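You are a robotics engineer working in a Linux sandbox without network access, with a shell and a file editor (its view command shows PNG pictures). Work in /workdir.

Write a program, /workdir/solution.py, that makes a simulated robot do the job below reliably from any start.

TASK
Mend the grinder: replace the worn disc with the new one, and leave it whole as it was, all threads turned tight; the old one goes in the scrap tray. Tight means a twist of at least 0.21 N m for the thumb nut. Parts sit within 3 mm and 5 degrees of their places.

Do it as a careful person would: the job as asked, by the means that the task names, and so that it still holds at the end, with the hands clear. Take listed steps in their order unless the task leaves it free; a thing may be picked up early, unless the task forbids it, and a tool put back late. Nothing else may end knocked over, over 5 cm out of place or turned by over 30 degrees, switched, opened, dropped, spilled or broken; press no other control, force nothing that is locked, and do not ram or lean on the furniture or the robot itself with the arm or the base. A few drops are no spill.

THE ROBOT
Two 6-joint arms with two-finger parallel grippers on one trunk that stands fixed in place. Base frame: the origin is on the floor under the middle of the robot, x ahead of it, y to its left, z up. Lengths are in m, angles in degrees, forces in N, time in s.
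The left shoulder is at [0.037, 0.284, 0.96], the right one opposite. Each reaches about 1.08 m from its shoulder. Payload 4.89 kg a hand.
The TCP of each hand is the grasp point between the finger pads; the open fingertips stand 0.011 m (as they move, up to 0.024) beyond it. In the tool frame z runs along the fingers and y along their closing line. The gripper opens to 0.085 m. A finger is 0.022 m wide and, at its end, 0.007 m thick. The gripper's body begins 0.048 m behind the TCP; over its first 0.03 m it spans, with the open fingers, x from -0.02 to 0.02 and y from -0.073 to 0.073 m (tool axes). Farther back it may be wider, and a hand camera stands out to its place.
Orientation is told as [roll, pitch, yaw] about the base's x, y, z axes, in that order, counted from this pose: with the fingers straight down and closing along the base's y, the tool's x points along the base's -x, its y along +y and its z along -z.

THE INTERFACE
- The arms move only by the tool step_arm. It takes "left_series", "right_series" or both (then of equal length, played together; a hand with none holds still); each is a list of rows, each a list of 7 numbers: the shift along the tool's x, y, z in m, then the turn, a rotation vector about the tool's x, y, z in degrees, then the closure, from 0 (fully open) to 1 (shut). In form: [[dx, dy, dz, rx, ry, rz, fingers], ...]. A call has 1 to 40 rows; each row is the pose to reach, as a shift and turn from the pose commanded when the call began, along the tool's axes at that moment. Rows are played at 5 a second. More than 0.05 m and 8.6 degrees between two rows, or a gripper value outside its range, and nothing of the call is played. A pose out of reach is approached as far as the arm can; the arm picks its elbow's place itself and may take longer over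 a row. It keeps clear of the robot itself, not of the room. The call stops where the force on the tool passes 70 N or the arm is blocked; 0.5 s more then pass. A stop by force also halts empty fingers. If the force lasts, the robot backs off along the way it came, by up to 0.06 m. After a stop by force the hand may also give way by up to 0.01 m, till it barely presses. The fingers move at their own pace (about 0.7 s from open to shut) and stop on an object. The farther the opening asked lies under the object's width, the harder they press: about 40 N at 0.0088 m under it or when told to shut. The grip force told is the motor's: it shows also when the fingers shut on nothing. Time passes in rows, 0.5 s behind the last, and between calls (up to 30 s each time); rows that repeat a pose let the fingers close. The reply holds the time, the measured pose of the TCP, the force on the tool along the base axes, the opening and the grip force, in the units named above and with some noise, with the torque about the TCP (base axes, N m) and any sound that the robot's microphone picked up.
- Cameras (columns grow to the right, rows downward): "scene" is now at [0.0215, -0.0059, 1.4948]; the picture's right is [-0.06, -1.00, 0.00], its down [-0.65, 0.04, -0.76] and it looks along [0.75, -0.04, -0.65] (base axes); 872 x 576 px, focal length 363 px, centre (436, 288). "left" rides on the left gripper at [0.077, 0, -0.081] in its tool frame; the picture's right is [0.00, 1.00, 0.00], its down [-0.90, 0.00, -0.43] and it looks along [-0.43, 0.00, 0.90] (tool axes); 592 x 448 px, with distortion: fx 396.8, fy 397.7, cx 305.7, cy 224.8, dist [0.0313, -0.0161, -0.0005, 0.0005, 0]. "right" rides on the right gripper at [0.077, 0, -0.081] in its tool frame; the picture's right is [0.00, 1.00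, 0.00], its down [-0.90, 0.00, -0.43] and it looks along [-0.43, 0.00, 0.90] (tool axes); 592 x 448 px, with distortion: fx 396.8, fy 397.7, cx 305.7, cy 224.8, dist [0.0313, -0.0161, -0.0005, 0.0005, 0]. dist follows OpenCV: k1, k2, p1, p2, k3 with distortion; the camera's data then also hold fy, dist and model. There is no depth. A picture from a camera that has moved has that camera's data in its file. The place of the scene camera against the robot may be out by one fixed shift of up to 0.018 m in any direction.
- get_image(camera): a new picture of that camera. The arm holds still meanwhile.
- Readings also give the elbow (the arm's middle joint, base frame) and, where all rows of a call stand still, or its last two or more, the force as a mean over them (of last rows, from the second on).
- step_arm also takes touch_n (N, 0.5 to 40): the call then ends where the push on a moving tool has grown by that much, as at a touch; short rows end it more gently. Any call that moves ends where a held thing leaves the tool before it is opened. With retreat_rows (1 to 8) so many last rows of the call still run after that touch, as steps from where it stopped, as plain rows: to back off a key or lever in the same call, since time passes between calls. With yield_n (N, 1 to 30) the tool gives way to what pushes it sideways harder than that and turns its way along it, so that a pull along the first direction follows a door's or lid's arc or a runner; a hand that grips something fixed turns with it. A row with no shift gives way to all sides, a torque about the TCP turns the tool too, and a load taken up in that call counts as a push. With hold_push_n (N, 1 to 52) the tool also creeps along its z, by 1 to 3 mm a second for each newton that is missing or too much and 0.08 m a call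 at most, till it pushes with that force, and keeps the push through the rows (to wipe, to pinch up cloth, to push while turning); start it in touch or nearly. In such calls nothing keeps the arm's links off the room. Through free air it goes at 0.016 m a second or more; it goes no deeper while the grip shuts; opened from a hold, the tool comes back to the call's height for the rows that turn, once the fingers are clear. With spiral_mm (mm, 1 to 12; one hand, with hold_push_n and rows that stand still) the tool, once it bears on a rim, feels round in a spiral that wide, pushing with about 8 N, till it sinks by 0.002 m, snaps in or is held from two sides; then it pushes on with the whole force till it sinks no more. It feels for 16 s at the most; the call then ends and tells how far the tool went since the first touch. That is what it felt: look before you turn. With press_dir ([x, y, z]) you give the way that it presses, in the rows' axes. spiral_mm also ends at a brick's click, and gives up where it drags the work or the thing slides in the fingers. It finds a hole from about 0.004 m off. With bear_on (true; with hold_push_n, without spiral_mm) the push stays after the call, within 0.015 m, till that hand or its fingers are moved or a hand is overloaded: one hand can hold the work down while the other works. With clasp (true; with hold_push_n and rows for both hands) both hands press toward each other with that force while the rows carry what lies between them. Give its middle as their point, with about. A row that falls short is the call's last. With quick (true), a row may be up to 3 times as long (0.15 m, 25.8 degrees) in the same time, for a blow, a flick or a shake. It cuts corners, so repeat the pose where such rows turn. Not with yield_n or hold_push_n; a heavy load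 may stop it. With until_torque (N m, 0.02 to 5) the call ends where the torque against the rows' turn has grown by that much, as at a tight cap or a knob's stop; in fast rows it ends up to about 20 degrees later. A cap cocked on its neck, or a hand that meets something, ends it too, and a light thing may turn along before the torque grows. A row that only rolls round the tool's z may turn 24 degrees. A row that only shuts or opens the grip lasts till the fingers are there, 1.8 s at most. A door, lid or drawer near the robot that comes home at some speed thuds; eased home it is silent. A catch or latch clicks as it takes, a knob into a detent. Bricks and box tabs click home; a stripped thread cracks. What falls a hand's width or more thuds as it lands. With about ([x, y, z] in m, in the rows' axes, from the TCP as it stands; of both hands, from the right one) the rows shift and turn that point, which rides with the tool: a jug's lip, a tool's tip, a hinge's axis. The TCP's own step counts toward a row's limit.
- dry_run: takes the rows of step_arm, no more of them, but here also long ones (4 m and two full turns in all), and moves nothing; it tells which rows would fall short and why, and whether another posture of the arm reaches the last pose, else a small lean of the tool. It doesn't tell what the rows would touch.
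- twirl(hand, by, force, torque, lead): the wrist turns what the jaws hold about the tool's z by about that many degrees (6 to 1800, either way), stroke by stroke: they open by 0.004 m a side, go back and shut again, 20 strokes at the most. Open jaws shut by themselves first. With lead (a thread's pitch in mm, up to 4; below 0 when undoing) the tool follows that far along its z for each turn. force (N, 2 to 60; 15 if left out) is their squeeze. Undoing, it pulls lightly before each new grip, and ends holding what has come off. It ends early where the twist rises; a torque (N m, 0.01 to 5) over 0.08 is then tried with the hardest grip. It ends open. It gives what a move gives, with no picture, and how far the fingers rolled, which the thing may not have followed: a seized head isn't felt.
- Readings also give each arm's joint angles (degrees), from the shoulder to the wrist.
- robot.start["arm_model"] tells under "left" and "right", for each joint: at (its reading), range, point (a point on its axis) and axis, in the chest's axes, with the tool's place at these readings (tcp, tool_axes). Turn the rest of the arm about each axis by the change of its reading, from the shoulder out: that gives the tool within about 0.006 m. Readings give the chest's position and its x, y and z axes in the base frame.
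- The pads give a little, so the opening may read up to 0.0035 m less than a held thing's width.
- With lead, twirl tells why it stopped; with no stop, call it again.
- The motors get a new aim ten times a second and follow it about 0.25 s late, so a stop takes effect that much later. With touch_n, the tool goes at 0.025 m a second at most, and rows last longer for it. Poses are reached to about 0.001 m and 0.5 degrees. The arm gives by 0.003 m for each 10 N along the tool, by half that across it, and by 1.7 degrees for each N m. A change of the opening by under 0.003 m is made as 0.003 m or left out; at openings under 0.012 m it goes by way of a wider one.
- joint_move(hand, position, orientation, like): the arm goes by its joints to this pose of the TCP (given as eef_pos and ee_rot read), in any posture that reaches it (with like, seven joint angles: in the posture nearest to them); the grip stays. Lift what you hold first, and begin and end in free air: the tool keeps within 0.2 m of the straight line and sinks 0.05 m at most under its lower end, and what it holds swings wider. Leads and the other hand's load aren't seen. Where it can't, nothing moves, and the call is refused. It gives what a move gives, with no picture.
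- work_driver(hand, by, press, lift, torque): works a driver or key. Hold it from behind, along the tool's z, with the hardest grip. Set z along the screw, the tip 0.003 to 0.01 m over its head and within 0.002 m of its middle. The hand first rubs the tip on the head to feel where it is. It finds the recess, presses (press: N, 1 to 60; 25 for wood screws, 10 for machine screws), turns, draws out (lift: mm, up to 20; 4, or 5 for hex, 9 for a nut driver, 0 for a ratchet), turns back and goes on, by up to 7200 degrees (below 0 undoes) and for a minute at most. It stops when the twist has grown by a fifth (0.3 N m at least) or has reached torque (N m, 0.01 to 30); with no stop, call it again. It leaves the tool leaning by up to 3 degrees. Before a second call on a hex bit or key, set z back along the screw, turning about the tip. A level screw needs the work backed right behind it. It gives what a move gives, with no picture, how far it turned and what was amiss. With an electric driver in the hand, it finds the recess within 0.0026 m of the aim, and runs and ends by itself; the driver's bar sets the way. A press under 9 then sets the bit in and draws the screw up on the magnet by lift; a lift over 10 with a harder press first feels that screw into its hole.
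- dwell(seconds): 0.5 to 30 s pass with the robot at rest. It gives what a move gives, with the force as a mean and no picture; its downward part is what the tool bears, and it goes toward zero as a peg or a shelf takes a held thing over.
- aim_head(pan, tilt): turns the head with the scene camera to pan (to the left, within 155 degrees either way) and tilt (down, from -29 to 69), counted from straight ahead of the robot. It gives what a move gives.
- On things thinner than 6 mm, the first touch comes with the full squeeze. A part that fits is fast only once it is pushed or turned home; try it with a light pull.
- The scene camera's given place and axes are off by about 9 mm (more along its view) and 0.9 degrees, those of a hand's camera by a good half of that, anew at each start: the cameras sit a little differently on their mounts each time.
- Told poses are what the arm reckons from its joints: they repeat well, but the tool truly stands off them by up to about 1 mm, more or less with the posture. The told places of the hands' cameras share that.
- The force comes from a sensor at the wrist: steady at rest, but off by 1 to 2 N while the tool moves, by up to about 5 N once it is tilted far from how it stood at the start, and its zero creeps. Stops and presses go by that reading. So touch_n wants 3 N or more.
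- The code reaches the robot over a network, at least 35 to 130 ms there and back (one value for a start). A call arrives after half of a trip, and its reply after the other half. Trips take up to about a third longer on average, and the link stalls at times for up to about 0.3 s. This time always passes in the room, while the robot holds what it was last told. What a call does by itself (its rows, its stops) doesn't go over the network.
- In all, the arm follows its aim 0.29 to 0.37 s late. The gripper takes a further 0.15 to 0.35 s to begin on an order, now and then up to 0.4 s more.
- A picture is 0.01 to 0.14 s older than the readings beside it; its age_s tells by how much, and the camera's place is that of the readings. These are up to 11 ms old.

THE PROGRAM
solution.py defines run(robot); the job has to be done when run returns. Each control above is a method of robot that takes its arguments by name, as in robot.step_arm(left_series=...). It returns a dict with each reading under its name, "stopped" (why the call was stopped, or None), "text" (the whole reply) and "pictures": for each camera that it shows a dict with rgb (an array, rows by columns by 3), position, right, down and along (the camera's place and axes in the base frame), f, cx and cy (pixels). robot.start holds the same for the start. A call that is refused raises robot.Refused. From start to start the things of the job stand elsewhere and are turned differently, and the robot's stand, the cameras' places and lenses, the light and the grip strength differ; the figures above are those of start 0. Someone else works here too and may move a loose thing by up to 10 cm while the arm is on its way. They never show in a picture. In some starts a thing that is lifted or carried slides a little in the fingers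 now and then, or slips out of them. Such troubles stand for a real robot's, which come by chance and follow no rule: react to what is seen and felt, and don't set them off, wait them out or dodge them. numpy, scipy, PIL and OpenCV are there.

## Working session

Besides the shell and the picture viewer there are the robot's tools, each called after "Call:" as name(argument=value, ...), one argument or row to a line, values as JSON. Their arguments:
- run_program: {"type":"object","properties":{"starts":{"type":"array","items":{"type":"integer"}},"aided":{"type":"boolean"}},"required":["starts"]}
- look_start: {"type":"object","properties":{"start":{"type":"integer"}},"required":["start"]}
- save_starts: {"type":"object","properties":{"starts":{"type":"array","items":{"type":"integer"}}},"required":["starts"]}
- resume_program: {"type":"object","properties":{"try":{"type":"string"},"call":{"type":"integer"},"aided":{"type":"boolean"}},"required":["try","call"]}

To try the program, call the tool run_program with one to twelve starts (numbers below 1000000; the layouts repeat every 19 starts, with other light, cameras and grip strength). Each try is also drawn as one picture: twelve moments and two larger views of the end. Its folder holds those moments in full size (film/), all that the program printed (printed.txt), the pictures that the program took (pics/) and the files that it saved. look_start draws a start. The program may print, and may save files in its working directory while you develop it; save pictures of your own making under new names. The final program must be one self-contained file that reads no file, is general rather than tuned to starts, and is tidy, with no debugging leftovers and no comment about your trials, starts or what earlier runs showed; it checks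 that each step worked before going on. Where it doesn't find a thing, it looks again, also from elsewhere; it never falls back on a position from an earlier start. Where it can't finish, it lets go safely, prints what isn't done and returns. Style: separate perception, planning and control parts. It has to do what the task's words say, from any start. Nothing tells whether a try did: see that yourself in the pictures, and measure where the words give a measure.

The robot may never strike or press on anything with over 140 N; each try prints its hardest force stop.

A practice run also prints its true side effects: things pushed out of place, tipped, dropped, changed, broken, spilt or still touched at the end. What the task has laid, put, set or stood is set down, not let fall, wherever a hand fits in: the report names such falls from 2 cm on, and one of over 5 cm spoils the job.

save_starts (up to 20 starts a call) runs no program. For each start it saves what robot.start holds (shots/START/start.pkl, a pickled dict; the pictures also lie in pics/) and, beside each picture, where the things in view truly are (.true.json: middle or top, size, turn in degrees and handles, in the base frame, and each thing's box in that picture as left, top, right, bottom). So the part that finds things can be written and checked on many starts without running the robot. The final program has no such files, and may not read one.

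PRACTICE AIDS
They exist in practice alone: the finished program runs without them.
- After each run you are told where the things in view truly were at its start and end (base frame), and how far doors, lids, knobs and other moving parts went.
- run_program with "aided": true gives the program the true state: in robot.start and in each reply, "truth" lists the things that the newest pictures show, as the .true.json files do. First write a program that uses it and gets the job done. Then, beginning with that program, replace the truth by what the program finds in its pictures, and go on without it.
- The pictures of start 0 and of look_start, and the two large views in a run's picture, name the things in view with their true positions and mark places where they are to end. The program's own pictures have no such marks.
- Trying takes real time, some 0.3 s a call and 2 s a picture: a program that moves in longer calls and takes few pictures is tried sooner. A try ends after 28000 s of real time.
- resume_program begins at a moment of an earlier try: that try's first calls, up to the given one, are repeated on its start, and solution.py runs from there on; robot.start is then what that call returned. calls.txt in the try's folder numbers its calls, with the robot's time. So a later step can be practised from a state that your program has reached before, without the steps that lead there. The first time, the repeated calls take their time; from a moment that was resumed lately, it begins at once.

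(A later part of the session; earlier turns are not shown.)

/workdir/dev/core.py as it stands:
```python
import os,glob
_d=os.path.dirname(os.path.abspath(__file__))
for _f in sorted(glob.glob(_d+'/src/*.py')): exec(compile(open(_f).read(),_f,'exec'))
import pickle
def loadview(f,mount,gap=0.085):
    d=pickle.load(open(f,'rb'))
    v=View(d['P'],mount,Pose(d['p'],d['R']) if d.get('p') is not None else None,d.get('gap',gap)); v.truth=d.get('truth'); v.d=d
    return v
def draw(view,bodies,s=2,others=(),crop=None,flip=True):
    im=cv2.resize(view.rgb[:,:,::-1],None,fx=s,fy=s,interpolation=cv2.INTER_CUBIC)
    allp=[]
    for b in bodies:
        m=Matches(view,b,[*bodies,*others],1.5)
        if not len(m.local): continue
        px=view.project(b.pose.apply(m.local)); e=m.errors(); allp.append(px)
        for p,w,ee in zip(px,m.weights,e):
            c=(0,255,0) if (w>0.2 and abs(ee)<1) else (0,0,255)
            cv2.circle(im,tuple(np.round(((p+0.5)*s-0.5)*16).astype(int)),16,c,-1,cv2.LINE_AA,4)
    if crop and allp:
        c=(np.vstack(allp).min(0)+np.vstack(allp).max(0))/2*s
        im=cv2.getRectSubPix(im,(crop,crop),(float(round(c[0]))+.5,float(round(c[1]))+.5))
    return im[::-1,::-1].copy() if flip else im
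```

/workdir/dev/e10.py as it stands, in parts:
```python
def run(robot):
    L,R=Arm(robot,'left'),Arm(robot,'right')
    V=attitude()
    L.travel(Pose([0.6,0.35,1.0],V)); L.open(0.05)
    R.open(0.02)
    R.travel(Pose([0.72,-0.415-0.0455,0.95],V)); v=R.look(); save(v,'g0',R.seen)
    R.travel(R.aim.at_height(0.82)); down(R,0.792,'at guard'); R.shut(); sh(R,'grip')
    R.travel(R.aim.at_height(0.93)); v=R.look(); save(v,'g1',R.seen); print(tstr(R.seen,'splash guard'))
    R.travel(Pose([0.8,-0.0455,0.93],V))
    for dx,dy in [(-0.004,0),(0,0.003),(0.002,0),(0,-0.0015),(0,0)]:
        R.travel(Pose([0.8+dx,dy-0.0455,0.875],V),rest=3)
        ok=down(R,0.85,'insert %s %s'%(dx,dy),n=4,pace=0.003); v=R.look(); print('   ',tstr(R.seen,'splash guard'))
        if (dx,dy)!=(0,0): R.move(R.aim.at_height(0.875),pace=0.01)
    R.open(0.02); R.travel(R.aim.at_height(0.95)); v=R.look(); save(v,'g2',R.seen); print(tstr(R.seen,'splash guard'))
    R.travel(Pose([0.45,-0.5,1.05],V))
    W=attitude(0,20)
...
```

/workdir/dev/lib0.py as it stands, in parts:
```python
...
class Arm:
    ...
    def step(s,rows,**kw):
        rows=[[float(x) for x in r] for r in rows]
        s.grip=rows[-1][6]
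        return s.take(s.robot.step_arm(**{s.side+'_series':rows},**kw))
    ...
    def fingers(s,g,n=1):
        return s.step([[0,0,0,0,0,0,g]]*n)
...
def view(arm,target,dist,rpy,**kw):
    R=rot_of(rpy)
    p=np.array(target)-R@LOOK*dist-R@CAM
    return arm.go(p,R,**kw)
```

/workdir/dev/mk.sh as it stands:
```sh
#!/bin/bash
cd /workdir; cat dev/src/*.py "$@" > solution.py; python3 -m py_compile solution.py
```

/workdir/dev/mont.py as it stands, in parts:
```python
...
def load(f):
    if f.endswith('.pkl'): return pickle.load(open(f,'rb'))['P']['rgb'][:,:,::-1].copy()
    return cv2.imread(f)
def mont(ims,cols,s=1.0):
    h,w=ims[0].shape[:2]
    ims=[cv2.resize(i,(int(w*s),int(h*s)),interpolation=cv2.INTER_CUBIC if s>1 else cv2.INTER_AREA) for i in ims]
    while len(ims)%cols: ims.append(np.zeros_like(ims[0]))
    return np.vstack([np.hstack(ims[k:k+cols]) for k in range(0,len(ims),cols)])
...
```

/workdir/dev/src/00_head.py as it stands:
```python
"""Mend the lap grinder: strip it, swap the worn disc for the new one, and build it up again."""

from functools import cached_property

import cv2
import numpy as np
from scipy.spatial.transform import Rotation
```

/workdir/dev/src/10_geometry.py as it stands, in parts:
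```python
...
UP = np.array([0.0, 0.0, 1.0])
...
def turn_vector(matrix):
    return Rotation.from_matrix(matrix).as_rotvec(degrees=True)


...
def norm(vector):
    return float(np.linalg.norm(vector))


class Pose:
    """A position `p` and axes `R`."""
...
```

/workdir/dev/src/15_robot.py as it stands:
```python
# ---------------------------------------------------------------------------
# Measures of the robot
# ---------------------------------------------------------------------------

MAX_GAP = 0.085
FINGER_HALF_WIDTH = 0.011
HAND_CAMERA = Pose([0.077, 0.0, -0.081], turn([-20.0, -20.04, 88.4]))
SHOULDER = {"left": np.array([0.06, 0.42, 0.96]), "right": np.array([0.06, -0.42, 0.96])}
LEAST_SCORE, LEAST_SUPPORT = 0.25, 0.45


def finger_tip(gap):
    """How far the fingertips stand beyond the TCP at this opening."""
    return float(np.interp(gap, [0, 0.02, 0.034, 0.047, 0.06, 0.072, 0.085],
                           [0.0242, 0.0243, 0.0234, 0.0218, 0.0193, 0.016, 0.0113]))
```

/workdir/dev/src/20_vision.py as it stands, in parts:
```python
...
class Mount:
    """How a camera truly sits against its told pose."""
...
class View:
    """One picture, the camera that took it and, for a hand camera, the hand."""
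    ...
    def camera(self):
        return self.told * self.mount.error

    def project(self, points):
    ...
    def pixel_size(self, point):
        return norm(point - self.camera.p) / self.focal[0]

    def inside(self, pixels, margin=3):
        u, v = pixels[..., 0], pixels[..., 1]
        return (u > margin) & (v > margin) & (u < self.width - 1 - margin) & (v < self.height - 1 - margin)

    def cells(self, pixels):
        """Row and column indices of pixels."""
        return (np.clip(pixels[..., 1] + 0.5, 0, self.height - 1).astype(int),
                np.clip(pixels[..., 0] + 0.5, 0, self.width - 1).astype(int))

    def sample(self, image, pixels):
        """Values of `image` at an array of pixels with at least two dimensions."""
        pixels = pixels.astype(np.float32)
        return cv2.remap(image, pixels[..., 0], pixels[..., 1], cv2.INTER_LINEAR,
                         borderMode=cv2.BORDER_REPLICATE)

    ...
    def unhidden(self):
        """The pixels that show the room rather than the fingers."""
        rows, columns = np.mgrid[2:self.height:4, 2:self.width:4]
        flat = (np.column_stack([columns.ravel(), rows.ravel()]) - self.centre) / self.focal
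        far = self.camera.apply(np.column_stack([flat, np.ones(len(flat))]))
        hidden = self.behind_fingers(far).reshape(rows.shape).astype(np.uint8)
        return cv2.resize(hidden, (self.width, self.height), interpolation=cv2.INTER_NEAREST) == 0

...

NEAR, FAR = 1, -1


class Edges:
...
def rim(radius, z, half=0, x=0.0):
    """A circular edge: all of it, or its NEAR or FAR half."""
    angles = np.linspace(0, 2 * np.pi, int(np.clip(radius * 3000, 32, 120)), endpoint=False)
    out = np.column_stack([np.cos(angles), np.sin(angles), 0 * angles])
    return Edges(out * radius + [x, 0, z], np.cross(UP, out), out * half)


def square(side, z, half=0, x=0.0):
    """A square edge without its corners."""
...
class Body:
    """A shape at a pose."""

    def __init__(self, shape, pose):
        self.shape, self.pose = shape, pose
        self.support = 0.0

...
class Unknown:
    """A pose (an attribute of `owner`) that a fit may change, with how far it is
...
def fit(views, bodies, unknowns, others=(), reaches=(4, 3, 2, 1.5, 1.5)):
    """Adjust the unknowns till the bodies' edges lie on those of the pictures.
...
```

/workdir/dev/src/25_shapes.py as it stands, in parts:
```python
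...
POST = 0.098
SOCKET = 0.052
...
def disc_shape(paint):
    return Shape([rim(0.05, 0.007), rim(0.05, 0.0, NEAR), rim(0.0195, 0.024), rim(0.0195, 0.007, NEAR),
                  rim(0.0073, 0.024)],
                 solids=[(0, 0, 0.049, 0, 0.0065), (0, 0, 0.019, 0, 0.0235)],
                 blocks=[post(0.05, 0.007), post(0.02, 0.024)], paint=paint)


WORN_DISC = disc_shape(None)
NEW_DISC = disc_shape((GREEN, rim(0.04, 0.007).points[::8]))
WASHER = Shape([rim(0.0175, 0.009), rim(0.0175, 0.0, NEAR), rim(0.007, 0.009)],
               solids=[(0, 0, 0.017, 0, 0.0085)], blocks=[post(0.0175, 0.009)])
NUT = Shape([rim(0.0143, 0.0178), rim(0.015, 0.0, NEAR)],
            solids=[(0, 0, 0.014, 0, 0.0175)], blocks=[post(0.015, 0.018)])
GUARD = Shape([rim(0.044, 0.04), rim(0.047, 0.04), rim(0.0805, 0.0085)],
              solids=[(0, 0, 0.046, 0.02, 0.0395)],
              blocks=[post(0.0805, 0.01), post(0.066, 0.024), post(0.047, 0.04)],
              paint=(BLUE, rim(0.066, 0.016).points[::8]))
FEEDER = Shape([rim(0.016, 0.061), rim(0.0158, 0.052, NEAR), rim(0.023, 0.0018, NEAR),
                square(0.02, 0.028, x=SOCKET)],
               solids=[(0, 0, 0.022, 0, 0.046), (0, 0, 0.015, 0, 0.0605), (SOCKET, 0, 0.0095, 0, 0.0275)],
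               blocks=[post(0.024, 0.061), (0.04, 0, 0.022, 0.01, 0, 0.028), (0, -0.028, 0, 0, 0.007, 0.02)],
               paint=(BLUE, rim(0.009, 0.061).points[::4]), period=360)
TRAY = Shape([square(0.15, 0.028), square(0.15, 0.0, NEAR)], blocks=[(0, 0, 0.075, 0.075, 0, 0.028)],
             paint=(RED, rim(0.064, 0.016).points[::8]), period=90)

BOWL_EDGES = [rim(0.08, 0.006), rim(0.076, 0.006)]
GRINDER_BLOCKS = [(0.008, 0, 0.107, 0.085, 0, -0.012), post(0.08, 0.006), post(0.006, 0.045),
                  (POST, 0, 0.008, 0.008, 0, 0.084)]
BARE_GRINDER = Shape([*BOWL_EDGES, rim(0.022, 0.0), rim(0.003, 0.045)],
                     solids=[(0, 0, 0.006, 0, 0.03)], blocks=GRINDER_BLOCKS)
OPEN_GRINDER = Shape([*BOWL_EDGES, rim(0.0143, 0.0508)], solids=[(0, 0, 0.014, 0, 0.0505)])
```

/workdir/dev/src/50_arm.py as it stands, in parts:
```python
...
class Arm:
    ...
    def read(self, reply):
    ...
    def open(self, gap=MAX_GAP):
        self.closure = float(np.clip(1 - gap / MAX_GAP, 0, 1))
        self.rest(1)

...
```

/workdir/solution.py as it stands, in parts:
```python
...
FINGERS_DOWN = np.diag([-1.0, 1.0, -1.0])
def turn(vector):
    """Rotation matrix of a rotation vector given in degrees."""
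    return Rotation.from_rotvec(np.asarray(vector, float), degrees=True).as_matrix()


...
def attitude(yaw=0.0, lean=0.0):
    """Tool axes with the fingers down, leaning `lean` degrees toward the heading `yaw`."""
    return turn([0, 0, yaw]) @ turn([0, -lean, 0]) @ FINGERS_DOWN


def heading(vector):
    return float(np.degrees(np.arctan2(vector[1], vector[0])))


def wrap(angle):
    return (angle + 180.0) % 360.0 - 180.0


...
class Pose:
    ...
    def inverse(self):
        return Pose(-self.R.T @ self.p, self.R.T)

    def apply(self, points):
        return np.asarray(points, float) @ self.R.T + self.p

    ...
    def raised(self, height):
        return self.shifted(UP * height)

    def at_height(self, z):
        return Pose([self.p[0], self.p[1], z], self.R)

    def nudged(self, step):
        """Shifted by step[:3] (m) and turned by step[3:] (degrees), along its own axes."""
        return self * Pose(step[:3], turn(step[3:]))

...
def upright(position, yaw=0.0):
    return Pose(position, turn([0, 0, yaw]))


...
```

```bash
cd /workdir; ls runs/016_start0/*.pkl | wc -l; cat > dev/dims.py <<'EOF'
exec(open('dev/core.py').read().replace('__file__','"/workdir/dev/core.py"'))
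import sys
sys.path.insert(0,'dev'); from mont import mont
MM=pickle.load(open('dev/MM.pkl','rb'))
def M(s,side):
    m=Mount(); m.error=Pose(*MM[(s,side)]); m.known=True; return m
mL,mR=M(0,'left'),M(0,'right')
sets={'washer':(mL,WASHER,(.619,0,.74)),'nut':(mL,NUT,(.661,.17,.74)),'feeder':(mL,FEEDER,(.669,.34,.74)),'disc':(mL,NEW_DISC,(.82,.23,.74)),'bare':(mL,BARE_GRINDER,(.8,0,.802)),'worn':(mR,WORN_DISC,(.773,-.21,.744)),'guard':(mR,GUARD,(.72,-.415,.74))}
D={}
for k,(m,S,p) in sets.items():
    vs=[loadview(f,m) for f in sorted(glob.glob(f'runs/016_start0/{k}?.pkl'))]
    D[k]=(vs,Body(S,Pose(p)))
def joint(names,m):
    # shared mount, one body per set
    global Matches
    class Multi(Matches):
        def __init__(s,view,body,others,reach):
            if view.owner is not body:
                s.view,s.body=view,body; s.local=np.zeros((0,3)); s.normals=np.zeros((0,2)); s.targets=np.zeros((0,2)); s.weights=np.zeros(0)
            else: M0.__init__(s,view,body,[],reach)
    M0=Matches; Matches=Multi
    for n in names:
        for v in D[n][0]: v.owner=D[n][1]
    fit([v for n in names for v in D[n][0]],[D[n][1] for n in names],[Unknown(m,[.003]*3+[.4]*3,'error')]+[Unknown(D[n][1],[.003,.003,.0001,0,0,3 if n=='feeder' else 0]) for n in names],reaches=(8,5,4,3,2,1.5))
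    Matches=M0
    print(np.round(m.error.p*1e3,2),np.round(turn_vector(m.error.R),2),[(n,np.round(D[n][1].pose.p*1e3,1),round(D[n][1].support,2)) for n in names])
joint(['washer','nut','feeder','disc','bare'],mL); joint(['worn','guard'],mR)
def rzmap(vs,body,rs,zs,half=0):
    a=np.linspace(0,2*np.pi,90,endpoint=False); out=np.column_stack([np.cos(a),np.sin(a),0*a])
    acc=np.zeros((len(zs),len(rs)))
    for v in vs:
        sm=v.lab
        gx=cv2.Sobel(sm,cv2.CV_32F,1,0,scale=1/8); gy=cv2.Sobel(sm,cv2.CV_32F,0,1,scale=1/8)
        e=v.camera.p-body.pose.p; keep=np.ones(len(a),bool) if not half else (out@e*half>0.01)
        o=out[keep]
        for i,z in enumerate(zs):
            P=body.pose.p+o[None]*rs[:,None,None]+[0,0,z]
            px=v.project(P); t=v.project(P+np.cross(UP,o)*1e-4)-px; t/=np.linalg.norm(t,axis=2,keepdims=True)
            g=np.linalg.norm(v.sample(gx,px)*t[...,1:]-v.sample(gy,px)*t[...,:1],axis=2)
            ok=v.inside(px)&v.unhidden[v.cells(px)]
            acc[i]+=((g/(g+4))*ok).sum(1)/np.maximum(ok.sum(1),1)
    return acc/len(vs)
def peaks(name,r0,z0,half=0,w=0.003):
    rs=np.arange(r0-w,r0+w,0.0001); zs=np.arange(z0-w,z0+w,0.0001)
    m=rzmap(*D[name],rs,zs,half); d=cv2.dilate(m,np.ones((7,7)))
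    pk=sorted([(round(m[i,j],2),round(rs[j]*1e3,1),round(zs[i]*1e3,1)) for i,j in zip(*np.nonzero((m==d)&(m>0.6*m.max())))],reverse=True)[:4]
    print(name,r0,z0,half,[tuple(map(float,p)) for p in pk])
    im=cv2.applyColorMap(np.uint8(255*m[::-1]/m.max()),cv2.COLORMAP_INFERNO); im=cv2.resize(im,(200,200)); cv2.putText(im,'%s %g %g %d'%(name,r0*1e3,z0*1e3,half),(2,12),0,0.42,(255,255,255)); return im
ims=[peaks(*a) for a in [('washer',.0175,.009,-1),('washer',.0175,.009,1),('washer',.0175,0,1),('washer',.007,.009,-1),('washer',.007,.009,1),('nut',.0143,.018,0),('nut',.015,0,1),('feeder',.016,.061,0),('feeder',.016,.052,1),('feeder',.023,.002,1),('feeder',.023,.046,-1),
('disc',.05,.007,-1),('disc',.05,.007,1),('disc',.05,0,1),('disc',.0195,.024,-1),('disc',.0195,.024,1),('disc',.0195,.007,1),('disc',.007,.024,-1),('disc',.007,.024,1),
('worn',.05,.007,-1),('worn',.05,.007,1),('worn',.05,0,1),('worn',.0195,.024,0),('worn',.0195,.007,1),('worn',.007,.024,0),
('bare',.08,.006,-1),('bare',.08,.006,1),('bare',.076,.006,-1),('bare',.076,.006,1),('bare',.022,0,0),('bare',.003,.045,0),('bare',.076,-.012,-1),('bare',.08,-.012,1),('guard',.0455,.04,0),('guard',.0805,.0085,0),('guard',.047,.026,1)]]
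cv2.imwrite('/tmp/m2.png',mont(ims,9))
EOF
python3 dev/dims.py
```

```text
70
[-4.03  2.78  0.55] [-0.43  0.62  0.05] [('washer', array([620.,  -0., 740.]), np.float64(0.46)), ('nut', array([660.5, 169.9, 740. ]), np.float64(0.56)), ('feeder', array([669. , 339.5, 740. ]), np.float64(0.88)), ('disc', array([820.8, 229.6, 740.1]), np.float64(0.62)), ('bare', array([ 7.999e+02, -4.000e-01,  8.020e+02]), np.float64(0.89))]
[ 0.29 -3.18 -1.24] [ 0.11  0.07 -0.5 ] [('worn', array([ 773.2, -210.5,  743.9]), np.float64(0.67)), ('guard', array([ 720.1, -415.8,  740.1]), np.float64(0.93))]
washer 0.0175 0.009 -1 [(0.48, 16.3, 9.1)]
washer 0.0175 0.009 1 [(0.59, 16.7, 8.1)]
washer 0.0175 0 1 [(0.48, 15.3, 2.9)]
washer 0.007 0.009 -1 [(0.7, 6.7, 8.7)]
washer 0.007 0.009 1 [(0.62, 6.9, 8.3)]
nut 0.0143 0.018 0 [(0.7, 13.9, 18.5), (0.69, 14.5, 17.4)]
nut 0.015 0 1 [(0.53, 14.7, 1.5), (0.53, 14.6, 1.1)]
feeder 0.016 0.061 0 [(0.65, 15.9, 60.9)]
feeder 0.016 0.052 1 [(0.72, 15.7, 51.8)]
feeder 0.023 0.002 1 [(0.53, 23.2, 3.4)]
feeder 0.023 0.046 -1 [(0.46, 21.9, 49.0), (0.29, 20.0, 49.0)]
disc 0.05 0.007 -1 [(0.72, 50.0, 7.1)]
disc 0.05 0.007 1 [(0.71, 50.1, 6.7)]
disc 0.05 0 1 [(0.66, 50.3, 2.9)]
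disc 0.0195 0.024 -1 [(0.77, 18.9, 24.3)]
disc 0.0195 0.024 1 [(0.69, 19.1, 24.3)]
disc 0.0195 0.007 1 [(0.57, 19.0, 7.6)]
disc 0.007 0.024 -1 [(0.7, 6.3, 23.3), (0.45, 7.9, 24.7)]
disc 0.007 0.024 1 [(0.79, 6.2, 22.6)]
worn 0.05 0.007 -1 [(0.69, 49.9, 7.0), (0.46, 47.0, 7.5), (0.42, 48.5, 4.0)]
worn 0.05 0.007 1 [(0.62, 50.6, 4.0), (0.62, 50.0, 6.8), (0.55, 47.0, 7.8)]
worn 0.05 0 1 [(0.63, 50.5, 2.9)]
worn 0.0195 0.024 0 [(0.71, 19.0, 23.9)]
worn 0.0195 0.007 1 [(0.55, 19.1, 7.8)]
worn 0.007 0.024 0 [(0.76, 6.4, 23.0), (0.59, 7.7, 25.0)]
bare 0.08 0.006 -1 [(0.7, 80.0, 6.0)]
bare 0.08 0.006 1 [(0.72, 80.1, 6.0), (0.45, 77.6, 6.2), (0.45, 77.5, 6.7)]
bare 0.076 0.006 -1 [(0.69, 79.0, 7.3)]
bare 0.076 0.006 1 [(0.54, 76.1, 5.0), (0.5, 79.0, 9.0), (0.45, 77.6, 6.2), (0.45, 77.5, 6.7)]
bare 0.022 0 0 [(0.52, 22.1, 0.6)]
bare 0.003 0.045 0 [(0.54, 3.0, 45.0), (0.52, 4.0, 43.3)]
bare 0.076 -0.012 -1 [(0.71, 76.2, -10.0)]
bare 0.08 -0.012 1 [(0.47, 77.0, -14.4), (0.46, 81.1, -9.1), (0.36, 78.1, -9.1)]
guard 0.0455 0.04 0 [(0.71, 44.0, 40.0), (0.45, 47.1, 40.3), (0.44, 44.5, 43.0), (0.42, 46.6, 37.0)]
guard 0.0805 0.0085 0 [(0.68, 80.3, 8.8)]
guard 0.047 0.026 1 [(0.39, 44.0, 25.5), (0.39, 44.0, 24.9), (0.39, 44.0, 23.5), (0.39, 44.0, 23.0)]
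```

View /tmp/m2.png

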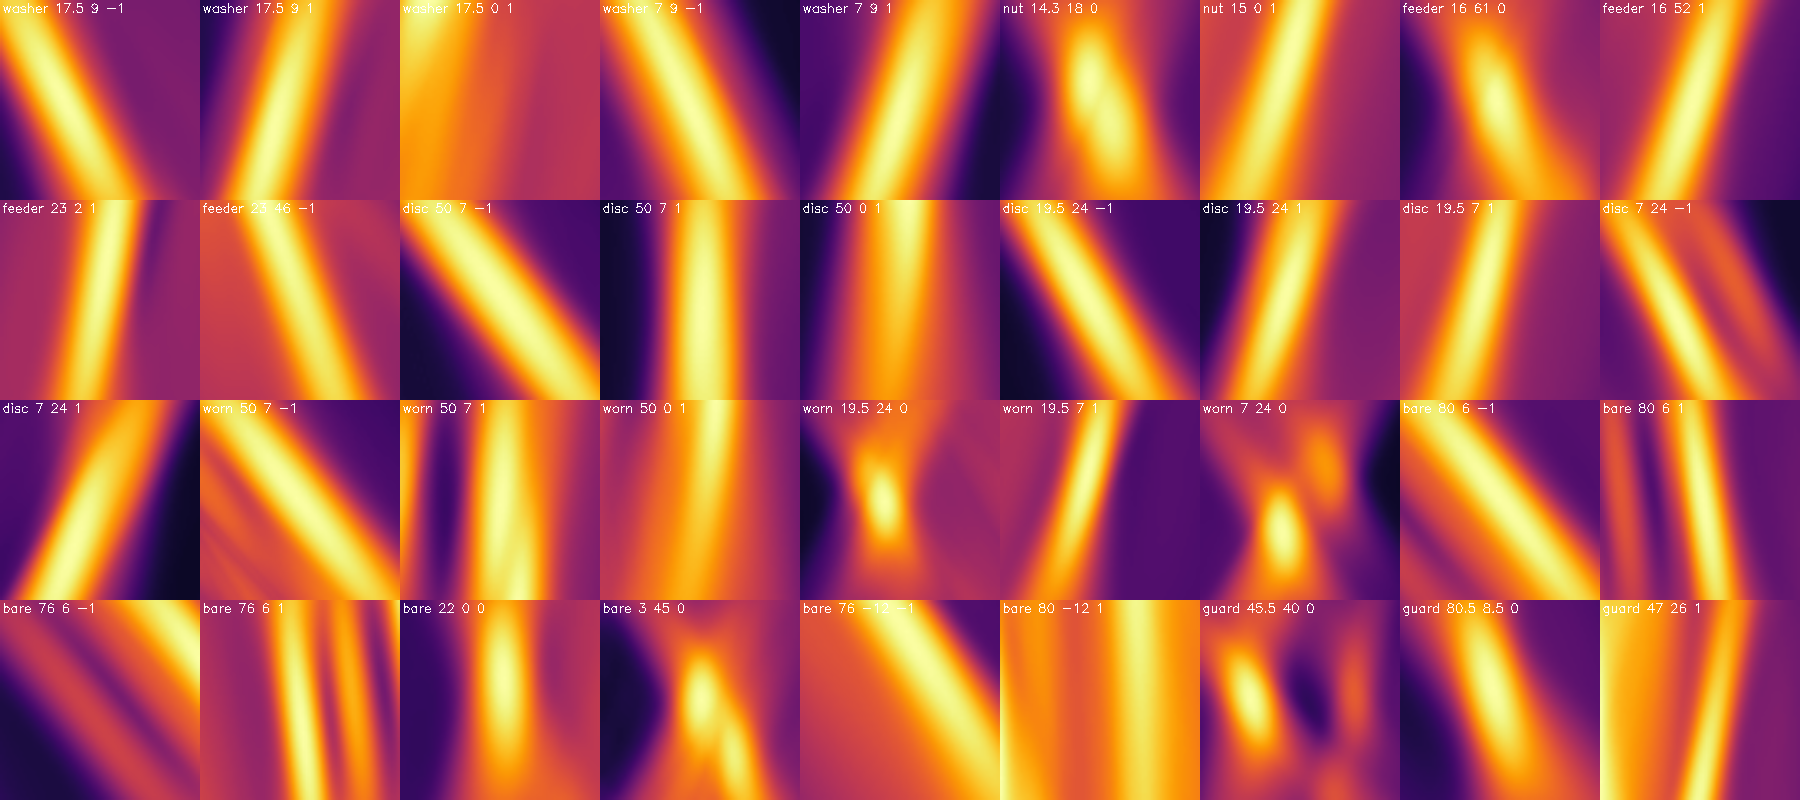

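```bash
cd /workdir; python3 - <<'EOF'
import re
f='dev/src/25_shapes.py'; s=open(f).read()
s=s.replace("""[rim(0.05, 0.007), rim(0.05, 0.0, NEAR), rim(0.0195, 0.024), rim(0.0195, 0.007, NEAR),
                  rim(0.0073, 0.024)],""","""[rim(0.05, 0.007), rim(0.019, 0.024), rim(0.0189, 0.007, NEAR), rim(0.0063, 0.023)],""")
s=s.replace("(0, 0, 0.019, 0, 0.0235)","(0, 0, 0.0185, 0, 0.0235)")
s=s.replace("[rim(0.0175, 0.009), rim(0.0175, 0.0, NEAR), rim(0.007, 0.009)]","[rim(0.0167, 0.0084), rim(0.0168, 0.0003, NEAR), rim(0.0069, 0.0084)]").replace("(0, 0, 0.017, 0, 0.0085)","(0, 0, 0.016, 0, 0.008)")
s=s.replace("[rim(0.0143, 0.0178), rim(0.015, 0.0, NEAR)]","[rim(0.0142, 0.0179), rim(0.0145, 0.0005, NEAR)]")
s=s.replace("rim(0.0805, 0.0085)],","rim(0.0804, 0.0086)],")
s=s.replace("[rim(0.016, 0.061), rim(0.0158, 0.052, NEAR), rim(0.023, 0.0018, NEAR),\n","[rim(0.0159, 0.061), rim(0.0158, 0.052, NEAR), rim(0.0229, 0.0018, NEAR),\n")
s=s.replace("[rim(0.08, 0.006), rim(0.076, 0.006)]","[rim(0.08, 0.006), rim(0.076, 0.0048, NEAR), rim(0.0762, -0.01, FAR)]").replace("rim(0.022, 0.0)","rim(0.022, 0.0003)").replace("rim(0.0143, 0.0508)","rim(0.0142, 0.0509)")
open(f,'w').write(s)
EOF
cat > dev/src/30_measure.py <<'EOF'
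# ---------------------------------------------------------------------------
# Perception: measurements for the job
# ---------------------------------------------------------------------------

def calibrate(views, guard, nut, feeder):
    """From views of the whole grinder, find both how the camera is mounted and where the parts are."""
    mount, slopes, sights = views[0].mount, [], []
    for view in views:
        seen = Body(guard.shape, guard.pose)
        if detect(view, seen, 0.03, rises=np.linspace(-0.02, 0.02, 11), rise_spread=0.005):
            slopes.append(np.hstack([np.eye(3), -view.camera.R]))
            sights.append(seen.pose.p)
    if len(sights) < 3:
        return False
    slopes.append(np.hstack([np.zeros((3, 3)), 0.1 * np.eye(3)]))
    sights.append(np.zeros(3))
    place, offset = np.split(np.linalg.lstsq(np.vstack(slopes), np.concatenate(sights), rcond=None)[0], 2)
    guard.pose, mount.error = Pose(place), mount.error * Pose(offset)
    fit(views, [guard], [Unknown(mount, MOUNT_SPREADS, "error"), Unknown(guard, [0.005] * 3 + [0] * 3)],
        reaches=(6, 4, 3, 2))
    mount.known = True
    nut.pose, feeder.pose = guard.pose * nut.seat, guard.pose.raised(feeder.seat.p[2])
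    if not any(detect(view, feeder, 0.07, rise_spread=0.002) for view in views):
        return False
    fit(views, [guard, nut, feeder],
        [Unknown(mount, MOUNT_SPREADS, "error"), Unknown(guard, [0.003] * 3 + [0] * 3),
         Unknown(nut, [0.002] * 3 + [0] * 3), Unknown(feeder, [0.003] * 3 + [1, 3, 3])])
    return min(guard.support, nut.support, feeder.support) > LEAST_SUPPORT


def grinder_pose(guard, nut, feeder):
    """The grinder's frame, from the parts that sit on it."""
    socket = feeder.pose.apply([SOCKET, 0, 0.014])
    return upright([*nut.pose.p[:2], guard.pose.p[2]], heading(socket - nut.pose.p))


def measure_held(view, part, others):
    """Fit a part that is in the fingers, where it can slide and swivel between the pads."""
    start, best = part.pose, None
    pads = view.tool * Pose([0, 0, 0.016])
    slides = sorted(product((0, -0.004, 0.004), (0, 0.004, 0.008, -0.004), (0, -8, 8, -16, 16, -26, 26)),
                    key=lambda slide: norm(np.divide(slide, (0.004, 0.004, 8))))
    for x, z, angle in slides:
        part.pose = pads * Pose([x, 0, z], turn([0, angle, 0])) * pads.inverse() * start
        scale = 0.001 / view.pixel_size(part.pose.apply(part.shape.points).mean(axis=0))
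        reaches = (4, 3, 2, 1.5, 1.5) if best is None else (3 * scale, 2 * scale, 4, 3, 2, 1.5)
        fit([view], [part], [Unknown(part, [0.002, 0.0004, 0.002, 0.5, 3, 0.5 * bool(part.shape.period)])],
            others, reaches)
        if best is None or part.support > best[0] + 0.08:
            best = part.support, part.pose
        if best[0] > GOOD_SUPPORT:
            break
    part.support, part.pose = best
    if part.support < LEAST_SUPPORT:
        part.pose = start
    return part.support >= LEAST_SUPPORT


class BareTable:
    """Where the table top shows bare in a picture, round about a frame that lies on it."""

    CELL, HALF = 0.005, np.array([0.35, 0.8])

    def __init__(self, view, frame):
        self.frame = frame
        x, y = np.meshgrid(*(np.arange(-half, half, self.CELL) for half in self.HALF), indexing="ij")
        pixels = view.project(frame.apply(np.stack([x, y, 0 * x], axis=-1)))
        lab = cv2.GaussianBlur(view.sample(view.lab, pixels), (0, 0), 0.8)
        beside = (np.abs(x) < 0.1) & (np.abs(y) < 0.5) & view.inside(pixels)
        off = lab - np.median(lab[beside], axis=0)
        slope = np.sqrt(sum(np.square(np.gradient(lab, axis=axis)).sum(axis=2) for axis in (0, 1)))
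        plain = (slope < 1.6) & (np.abs(off[..., 0]) < 18) & (np.linalg.norm(off[..., 1:], axis=2) < 7)
        _, patches = cv2.connectedComponents((plain & view.inside(pixels)).astype(np.uint8), connectivity=4)
        counts = np.bincount(patches[beside], minlength=patches.max() + 1)
        bare = (patches > 0) & (counts[patches] > 0.1 * beside.sum())
        self.distances = cv2.distanceTransform(np.pad(bare, 1).astype(np.uint8), cv2.DIST_L2, 5)[1:-1, 1:-1]

    def room(self, places):
        """The distance from each place to the nearest thing or edge."""
        cells = np.round((self.frame.inverse().apply(places)[:, :2] + self.HALF) / self.CELL).astype(int)
        cells = np.clip(cells, 0, np.array(self.distances.shape) - 1)
        return self.distances[cells[:, 0], cells[:, 1]] * self.CELL


EOF
python3 - <<'EOF'
f='/workdir/dev/src/15_robot.py'; s=open(f).read()
s=s.replace("LEAST_SCORE, LEAST_SUPPORT = 0.25, 0.45\n","MOUNT_SPREADS = [0.006] * 3 + [0.6] * 3\n")
open(f,'w').write(s)
f='/workdir/dev/src/20_vision.py'; s=open(f).read()
s=s.replace("NEAR, FAR = 1, -1\n","NEAR, FAR = 1, -1\nLEAST_SCORE, LEAST_SUPPORT, GOOD_SUPPORT = 0.25, 0.45, 0.7\n")
open(f,'w').write(s)
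f='/workdir/dev/src/00_head.py'; s=open(f).read()
s=s.replace("from functools import cached_property\n","from collections import namedtuple\nfrom functools import cached_property\nfrom itertools import product\n")
open(f,'w').write(s)
EOF
cat > dev/src/40_plan.py <<'EOF'
# ---------------------------------------------------------------------------
# Planning: the parts, and what is known of the bench
# ---------------------------------------------------------------------------

TABLE_GUESS = 0.74
FLANGE_HEIGHT = 0.062
TRAY_FLOOR = 0.004
NUT_HEIGHT = 0.018
PITCH, THREAD = 0.00125, 0.0084


class Grip(namedtuple("Grip", "width opening low high x y", defaults=(0.0, 0.0))):
    """How a part is held: by upright faces `width` apart, from the height `low` to `high`,
    at (x, y) in its frame."""

    def pose(self, lean, flank=1):
        """The tool's pose in the part's frame."""
        axes, slant = attitude(0, lean), np.radians(lean)
        tips = [self.x + np.tan(slant) * (self.high - self.low) / 2, self.y * flank,
                self.low + FINGER_HALF_WIDTH * np.sin(slant)]
        return Pose(tips - axes[:, 2] * finger_tip(self.width), axes)


class Part(Body):
    """A part that the robot handles; `seat` is its place in the grinder's frame."""

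    def __init__(self, name, shape, grip, seat):
        super().__init__(shape, None)
        self.name, self.grip, self.seat = name, grip, Pose(seat)
        self.height = max(block[5] for block in shape.blocks)
        self.radius = max(np.hypot(abs(x) + length, abs(y) + width) + radius
                          for x, y, length, width, radius, _ in shape.blocks)
        grid = np.array(list(product(np.arange(-0.09, 0.091, 0.006), repeat=2)))
        covered = np.min([block_distances(block, grid) for block in shape.blocks], axis=0) < 0.001
        self.underside = np.pad(grid[covered], ((0, 0), (0, 1)))


def block_distances(block, points):
    """Level distances from points (in the block's frame) to a block."""
    x, y, length, width, radius, _ = block
    beyond = np.maximum(np.abs(points[..., :2] - [x, y]) - [length, width], 0)
    return np.linalg.norm(beyond, axis=-1) - radius


class Bench:
    """Where everything was last seen."""

    def __init__(self):
        hub = Grip(0.0392, 0.058, 0.01, 0.024)
        self.worn = Part("worn disc", WORN_DISC, hub, (0, 0, 0))
        self.new = Part("new disc", NEW_DISC, hub, (0, 0, 0))
        self.washer = Part("clamp washer", WASHER, Grip(0.0352, 0.052, 0.0025, 0.009), (0, 0, 0.024))
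        self.nut = Part("thumb nut", NUT, Grip(0.0297, 0.046, 0.003, 0.018), (0, 0, 0.033))
        self.guard = Part("splash guard", GUARD, Grip(0.0047, 0.02, 0.028, 0.04, y=0.0455), (0, 0, 0))
        self.feeder = Part("drip feeder", FEEDER, Grip(0.02, 0.04, 0.007, 0.028, x=SOCKET),
                           (POST - SOCKET, 0, 0.058))
        self.tray = Body(TRAY, None)
        self.grinder = Body(BARE_GRINDER, None)
        self.bare_table = None

    @property
    def table(self):
        return self.grinder.pose.p[2] - FLANGE_HEIGHT

    def things(self, but=None):
        every = (self.grinder, self.tray, self.worn, self.new, self.washer, self.nut, self.guard, self.feeder)
        return [thing for thing in every if thing is not but and thing.pose is not None]

    def blocks(self, points, but=None):
        """For each block on the bench, its level distances from the points and its top."""
        for thing in self.things(but):
            local = upright(thing.pose.p, thing.pose.yaw).inverse().apply(points)
            for block in thing.shape.blocks:
                yield block_distances(block, local), thing.pose.p[2] + block[5]

    def heights(self, points, but=None, margin=0.005):
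        """The height of what stands at or right beside each point."""
        heights = np.full(len(points), self.table)
        for distances, top in self.blocks(points, but):
            heights[(distances < margin) & (heights < top)] = top
        return heights

    def room(self, places, but=None):
        """The level distance from each place to the nearest thing."""
        return np.min([distances for distances, _ in self.blocks(places, but)], axis=0)

    def on_spindle(self, part):
        return norm((part.pose.p - self.grinder.pose.p)[:2]) < 0.004

    def in_tray(self, part):
        x, y, z = self.tray.pose.inverse().apply(part.pose.p)
        return max(abs(x), abs(y)) < 0.075 - part.radius and abs(z - TRAY_FLOOR) < 0.004


# ---------------------------------------------------------------------------
# Planning: reach, viewpoints, grips, ways and places
# ---------------------------------------------------------------------------

LEANS = (0, 5, 10, 15, 20)
Plan = namedtuple("Plan", "side held start goal")


def reach_left(side, tool):
    """How far the arm is from being stretched out with its tool at this pose (m)."""
    wrist = tool.p - 0.242 * tool.R[:, 2] - SHOULDER[side]
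    outward = 1 if side == "left" else -1
    swing = heading(wrist) + outward * np.degrees(np.arcsin(min(1, 0.133 / norm(wrist[:2]))))
    forward, across = turn([0, 0, swing])[:, 0], turn([0, 0, swing])[:, 1]
    link = np.cross(tool.R[:, 2], across)
    end = wrist - 0.1 * link / norm(link)
    return 0.817 - float(np.hypot(end @ forward, end[2]))


def reaches(side, tool):
    return reach_left(side, tool) > 0.008


def viewpoint(side, point, distance, yaw=0.0, lean=0.0):
    """A tool pose whose camera looks at `point` from this far, leaning more if the reach needs it."""
    for more in range(0, 31, 5):
        axes = attitude(yaw, lean + more)
        pose = Pose(point - axes @ (HAND_CAMERA.p + HAND_CAMERA.R[:, 2] * distance), axes)
        if reaches(side, pose):
            return pose
    return None


def hand_underside(gap):
    """Points on the hand that meet things first, in the tool's frame."""
    inner, tip = gap / 2, finger_tip(gap)
    levels = [((-0.011, 0, 0.011), (inner, inner + 0.007), tip),
              ((-0.008, 0, 0.008), (inner + 0.015,), tip - 0.012),
              ((-0.02, -0.01, 0, 0.01, 0.02), np.arange(inner, inner + 0.04, 0.008), tip - 0.045),
              (np.arange(-0.03, 0.11, 0.01), np.arange(0.005, 0.05, 0.01), -0.052)]
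    return np.array([(x, y * sign, z) for xs, ys, z in levels for x, y, sign in product(xs, ys, (1, -1))])


def headroom(bench, tool, points, but=None):
    """How far the points (tool's frame) stand above what is under them."""
    points = tool.apply(points)
    return float((points[:, 2] - bench.heights(points, but)).min())


def best_turn(bench, side, part, place, held, yaw):
    """`place`, turned (if the part is round) so that the hand fits there, as near to `yaw` as can be."""
    hand = hand_underside(part.grip.opening)
    for more in [None] if part.shape.period else sorted(range(-90, 91, 15), key=abs):
        turned = place if more is None else place.nudged([0, 0, 0, 0, 0, wrap(yaw + more - place.yaw)])
        tool = turned * held.inverse()
        if reaches(side, tool) and reaches(side, tool.raised(0.07)) and headroom(bench, tool, hand, part) > 0:
            return turned
    return None


def plan_grip(bench, side, part, goal, leans=LEANS, goal_yaw=0.0):
    """A grip with which this hand can take the part to the goal, or None."""
    outward = 1 if side == "left" else -1
    for lean, flank in product(leans, (outward, -outward) if part.grip.y else (1,)):
        held = part.grip.pose(lean, flank).inverse()
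        start = best_turn(bench, side, part, part.pose, held, 0.0)
        end = start and best_turn(bench, side, part, goal, held, goal_yaw)
        if end:
            return Plan(side, held, start, end)
    return None


def parking_place(bench, side, part, shunned=()):
    """A bare place on the table beside the grinder, as near as can be, or None."""
    grid = np.array(list(product(np.arange(-0.12, 0.101 - part.radius, 0.01), np.arange(-0.6, 0.601, 0.01),
                                 [-FLANGE_HEIGHT])))
    places = bench.grinder.pose.apply(grid)
    room = np.minimum(bench.bare_table.room(places), bench.room(places, but=part))
    for place in shunned:
        room = np.minimum(room, np.linalg.norm(places - place, axis=1) - 0.03)
    spare = room - max(part.radius, 0.035)
    across = grid[:, 1] * (1 if side == "left" else -1) < 0
    costs = np.linalg.norm(grid[:, :2], axis=1) + 0.15 * across - 3 * np.minimum(spare, 0.055)
    for index in np.argsort(costs):
        if spare[index] > 0.03:
            place = upright(places[index], bench.grinder.pose.yaw)
            if reach_left(side, (place * part.grip.pose(0)).raised(0.15)) > 0.04:
                return place
    return None


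def route(bench, start, end, points, clearance, floor, but=None):
    """Tool poses from `start` to `end` that keep the points (tool's frame) `clearance` above all things
    and `floor` above the table."""
    shift, twist = end.p - start.p, turn_vector(end.R @ start.R.T)
    count = int(max(np.ceil(norm(shift[:2]) / 0.02), np.ceil(norm(twist) / 8), 1))
    poses = [Pose(start.p + shift * k / count, turn(twist * k / count) @ start.R) for k in range(count + 1)]
    needs = np.array([pose.p[2] + max(clearance - headroom(bench, pose, points, but),
                                      bench.table + floor - pose.apply(points)[:, 2].min()) for pose in poses])
    needs = np.max([needs, np.r_[needs[1:], needs[-1]], np.r_[needs[0], needs[:-1]]], axis=0)
    needs[0], needs[-1] = max(needs[0], start.p[2]), max(needs[-1], end.p[2])
    steps = np.arange(count + 1)
    heights = (needs - 0.025 * np.abs(steps[:, None] - steps)).max(axis=1)
    return [pose.at_height(z) for pose, z in zip(poses, heights)] + [end]


EOF
cat > dev/src/50_arm.py <<'EOF'
# ---------------------------------------------------------------------------
# Control: one arm
# ---------------------------------------------------------------------------

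class Mishap(Exception):
    """A step went wrong, and may be tried again."""


class Stuck(Exception):
    """The job can't go on."""


class Arm:
    """Moves one hand through absolute poses and keeps its readings. The robot takes steps from
    the pose last commanded, so that pose (`aim`) is kept track of, with a `doubt` for each axis."""

    def __init__(self, robot, side):
        self.robot, self.side = robot, side
        self.mount = Mount()
        self.home = Pose([0.42, 0.55 if side == "left" else -0.55, 1.05], attitude())
        self.read(robot.start)
        self.aim, self.doubt = self.pose, np.full(6, 0.5)
        self.closure = 1.0 if self.squeeze > 5 else float(np.clip(1 - self.gap / MAX_GAP, 0, 1))

    def read(self, reply):
        axes = Rotation.from_euler("xyz", reply[self.side + "_ee_rot"], degrees=True).as_matrix()
        self.pose = Pose(reply[self.side + "_eef_pos"], axes @ FINGERS_DOWN)
        self.twist = reply[self.side + "_ft_torque"][2]
        self.gap = reply[self.side + "_finger_gap"]
        self.squeeze = reply[self.side + "_finger_force"]
        self.wrist = reply[self.side + "_joint angles"][-1]

    def play(self, steps, **options):
        """One call; `steps` are shifts and turns from the present aim. True if it ran to its end."""
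        rows = [[*map(float, step), self.closure] for step in steps]
        reply = self.robot.step_arm(**{self.side + "_series": rows}, **options)
        self.read(reply)
        whole = not reply["stopped"] and "out of reach" not in reply["text"]
        if whole and "hold_push_n" not in options:
            self.aim = self.aim.nudged(steps[-1])
        elif "on the row's line" in (reply["stopped"] or ""):
            self.aim = self.reached(steps)
            self.doubt += [0.1, 0.1, 2.0, 0.1, 0.1, 0.1]
        else:
            self.aim, self.doubt = self.pose, np.full(6, 2.0)
        return whole

    def reached(self, steps):
        """The pose on the path of `steps` that is nearest to where the tool stands."""
        path = np.vstack([np.zeros(6), steps])
        where = np.linspace(0, len(steps), 20 * len(steps) + 1)
        fine = np.column_stack([np.interp(where, np.arange(len(path)), axis) for axis in path.T])
        here = self.aim.inverse() * self.pose
        angles = (Rotation.from_rotvec(fine[:, 3:], degrees=True).inv() * Rotation.from_matrix(here.R)).magnitude()
        return self.aim.nudged(fine[(((fine[:, :3] - here.p) ** 2).sum(axis=1) + (0.1 * angles) ** 2).argmin()])

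    def move(self, *goals, pace=0.035, rest=0, **options):
        """Go straight through the goals, `pace` m a row. True if the last one was reached."""
        path, last = [], self.aim
        for goal in goals:
            shift, twist = goal.p - last.p, turn_vector(goal.R @ last.R.T)
            count = int(max(1, np.ceil(norm(shift) / pace), np.ceil(norm(twist) / 8.2)))
            path += [Pose(last.p + shift * k / count, turn(twist * k / count) @ last.R)
                     for k in range(1, count + 1)]
            last = goal
        path += [last] * rest
        for first in range(0, len(path), 40):
            back = self.aim.inverse()
            local = [back * pose for pose in path[first:first + 40]]
            if not self.play([np.r_[pose.p, turn_vector(pose.R)] for pose in local], **options):
                return False
        return True

    def travel(self, *goals, rest=2):
        """A move through free air, which also trues up the reckoning of the commanded pose."""
        far = norm(goals[-1].p - self.aim.p) > 0.03
        if not self.move(*goals, rest=rest):
            raise Mishap(f"the {self.side} arm was stopped on its way")
        if far and rest:
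            gain = self.doubt / (self.doubt + 1)
            off = np.r_[self.pose.p - self.aim.p, turn_vector(self.pose.R @ self.aim.R.T)] * gain
            self.aim = Pose(self.aim.p + off[:3], turn(off[3:]) @ self.aim.R)
            self.doubt *= 1 - gain

    def touches(self, goal, force=4.0, pace=0.004):
        """Go toward the goal with care. True if something was met on the way."""
        return not self.move(goal, pace=pace, touch_n=force)

    def feel_for_hole(self):
        """Press down lightly and circle till what is held sinks."""
        self.play([np.zeros(6)] * 5, hold_push_n=6, spiral_mm=4, press_dir=(self.aim.R.T @ -UP).tolist())

    def roll(self, angle, pitch=0.0, **options):
        """Turn about the tool's own axis (above 0: screwing in), following a thread of this pitch."""
        count = int(np.ceil(abs(angle) / 24)) or 1
        whole = np.array([0, 0, pitch * angle / 360, 0, 0, angle])
        return self.play([whole * k / count for k in range(1, count + 1)], **options)

    def open(self, gap=MAX_GAP):
        closure = float(np.clip(1 - gap / MAX_GAP, 0, 1))
        if closure != self.closure:
            self.closure = closure
            self.play([np.zeros(6)])

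    def shut(self):
        self.closure = 1.0
        self.play([np.zeros(6)] * 2)

    def look(self):
        picture = self.robot.get_image(camera=self.side)["pictures"][self.side]
        return View(picture, self.mount, self.pose, self.gap)


EOF
cat > dev/src/60_skills.py <<'EOF'
# ---------------------------------------------------------------------------
# Control: getting about and looking
# ---------------------------------------------------------------------------

class Scout:
    """Moves the empty hands and the head to find and measure things."""

    WHOLE_VIEWS = ((0, 0, 0.27), (-45, 10, 0.26), (-70, 30, 0.24), (0, 38, 0.24), (70, 30, 0.24),
                   (45, 10, 0.26), (0, 15, 0.22))
    CLOSE_VIEWS = ((0, 0.0), (-70, 0.0), (-135, 0.0), (-60, 0.06), (0, 0.07), (65, 0.0), (120, 0.0), (60, 0.04))

    def __init__(self, robot, bench):
        self.robot, self.bench = robot, bench
        self.arms = {side: Arm(robot, side) for side in ("left", "right")}
        self.head_mount = Mount()
        self.grinder_poses = {}

    def go(self, arm, pose):
        """Take an empty hand to a pose, over all things and with the other hand out of the way."""
        for other in self.arms.values():
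            if other is not arm and pose is not arm.home:
                self.go_home(other)
        arm.travel(*route(self.bench, arm.aim, pose, hand_underside(arm.gap), 0.02, 0.06), rest=3)

    def go_home(self, arm):
        if norm(arm.aim.p - arm.home.p) > 0.01:
            self.go(arm, arm.home)

    def look_round(self, pan=0, tilt=45):
        self.robot.aim_head(pan=pan, tilt=tilt)
        return View(self.robot.get_image(camera="scene")["pictures"]["scene"], self.head_mount)

    def survey(self):
        """Find the grinder, calibrate the cameras on it, and find what lies beside it."""
        bench = self.bench
        for arm in self.arms.values():
            arm.open()
            arm.travel(arm.home)
        for pan, tilt in ((0, 45), (25, 40), (-25, 40), (0, 58)):
            scene = self.look_round(pan, tilt)
            bench.guard.pose = Pose([0.8, 0, TABLE_GUESS + FLANGE_HEIGHT])
            if detect(scene, bench.guard, 0.4):
                break
        else:
            raise Stuck("the grinder is nowhere to be seen")
        glimpse = bench.guard.pose.p
        for side in sorted(self.arms, key=lambda side: -norm(glimpse - SHOULDER[side])):
            self.study_whole(self.arms[side])
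        for part in (bench.worn, bench.washer):
            part.pose = bench.grinder.pose * part.seat
        self.head_mount.error = Pose(scene.told.R.T @ (bench.guard.pose.p - glimpse))
        table = bench.grinder.pose.raised(-FLANGE_HEIGHT)
        bench.bare_table = BareTable(scene, table)
        for thing in (bench.new, bench.tray):
            thing.pose = table
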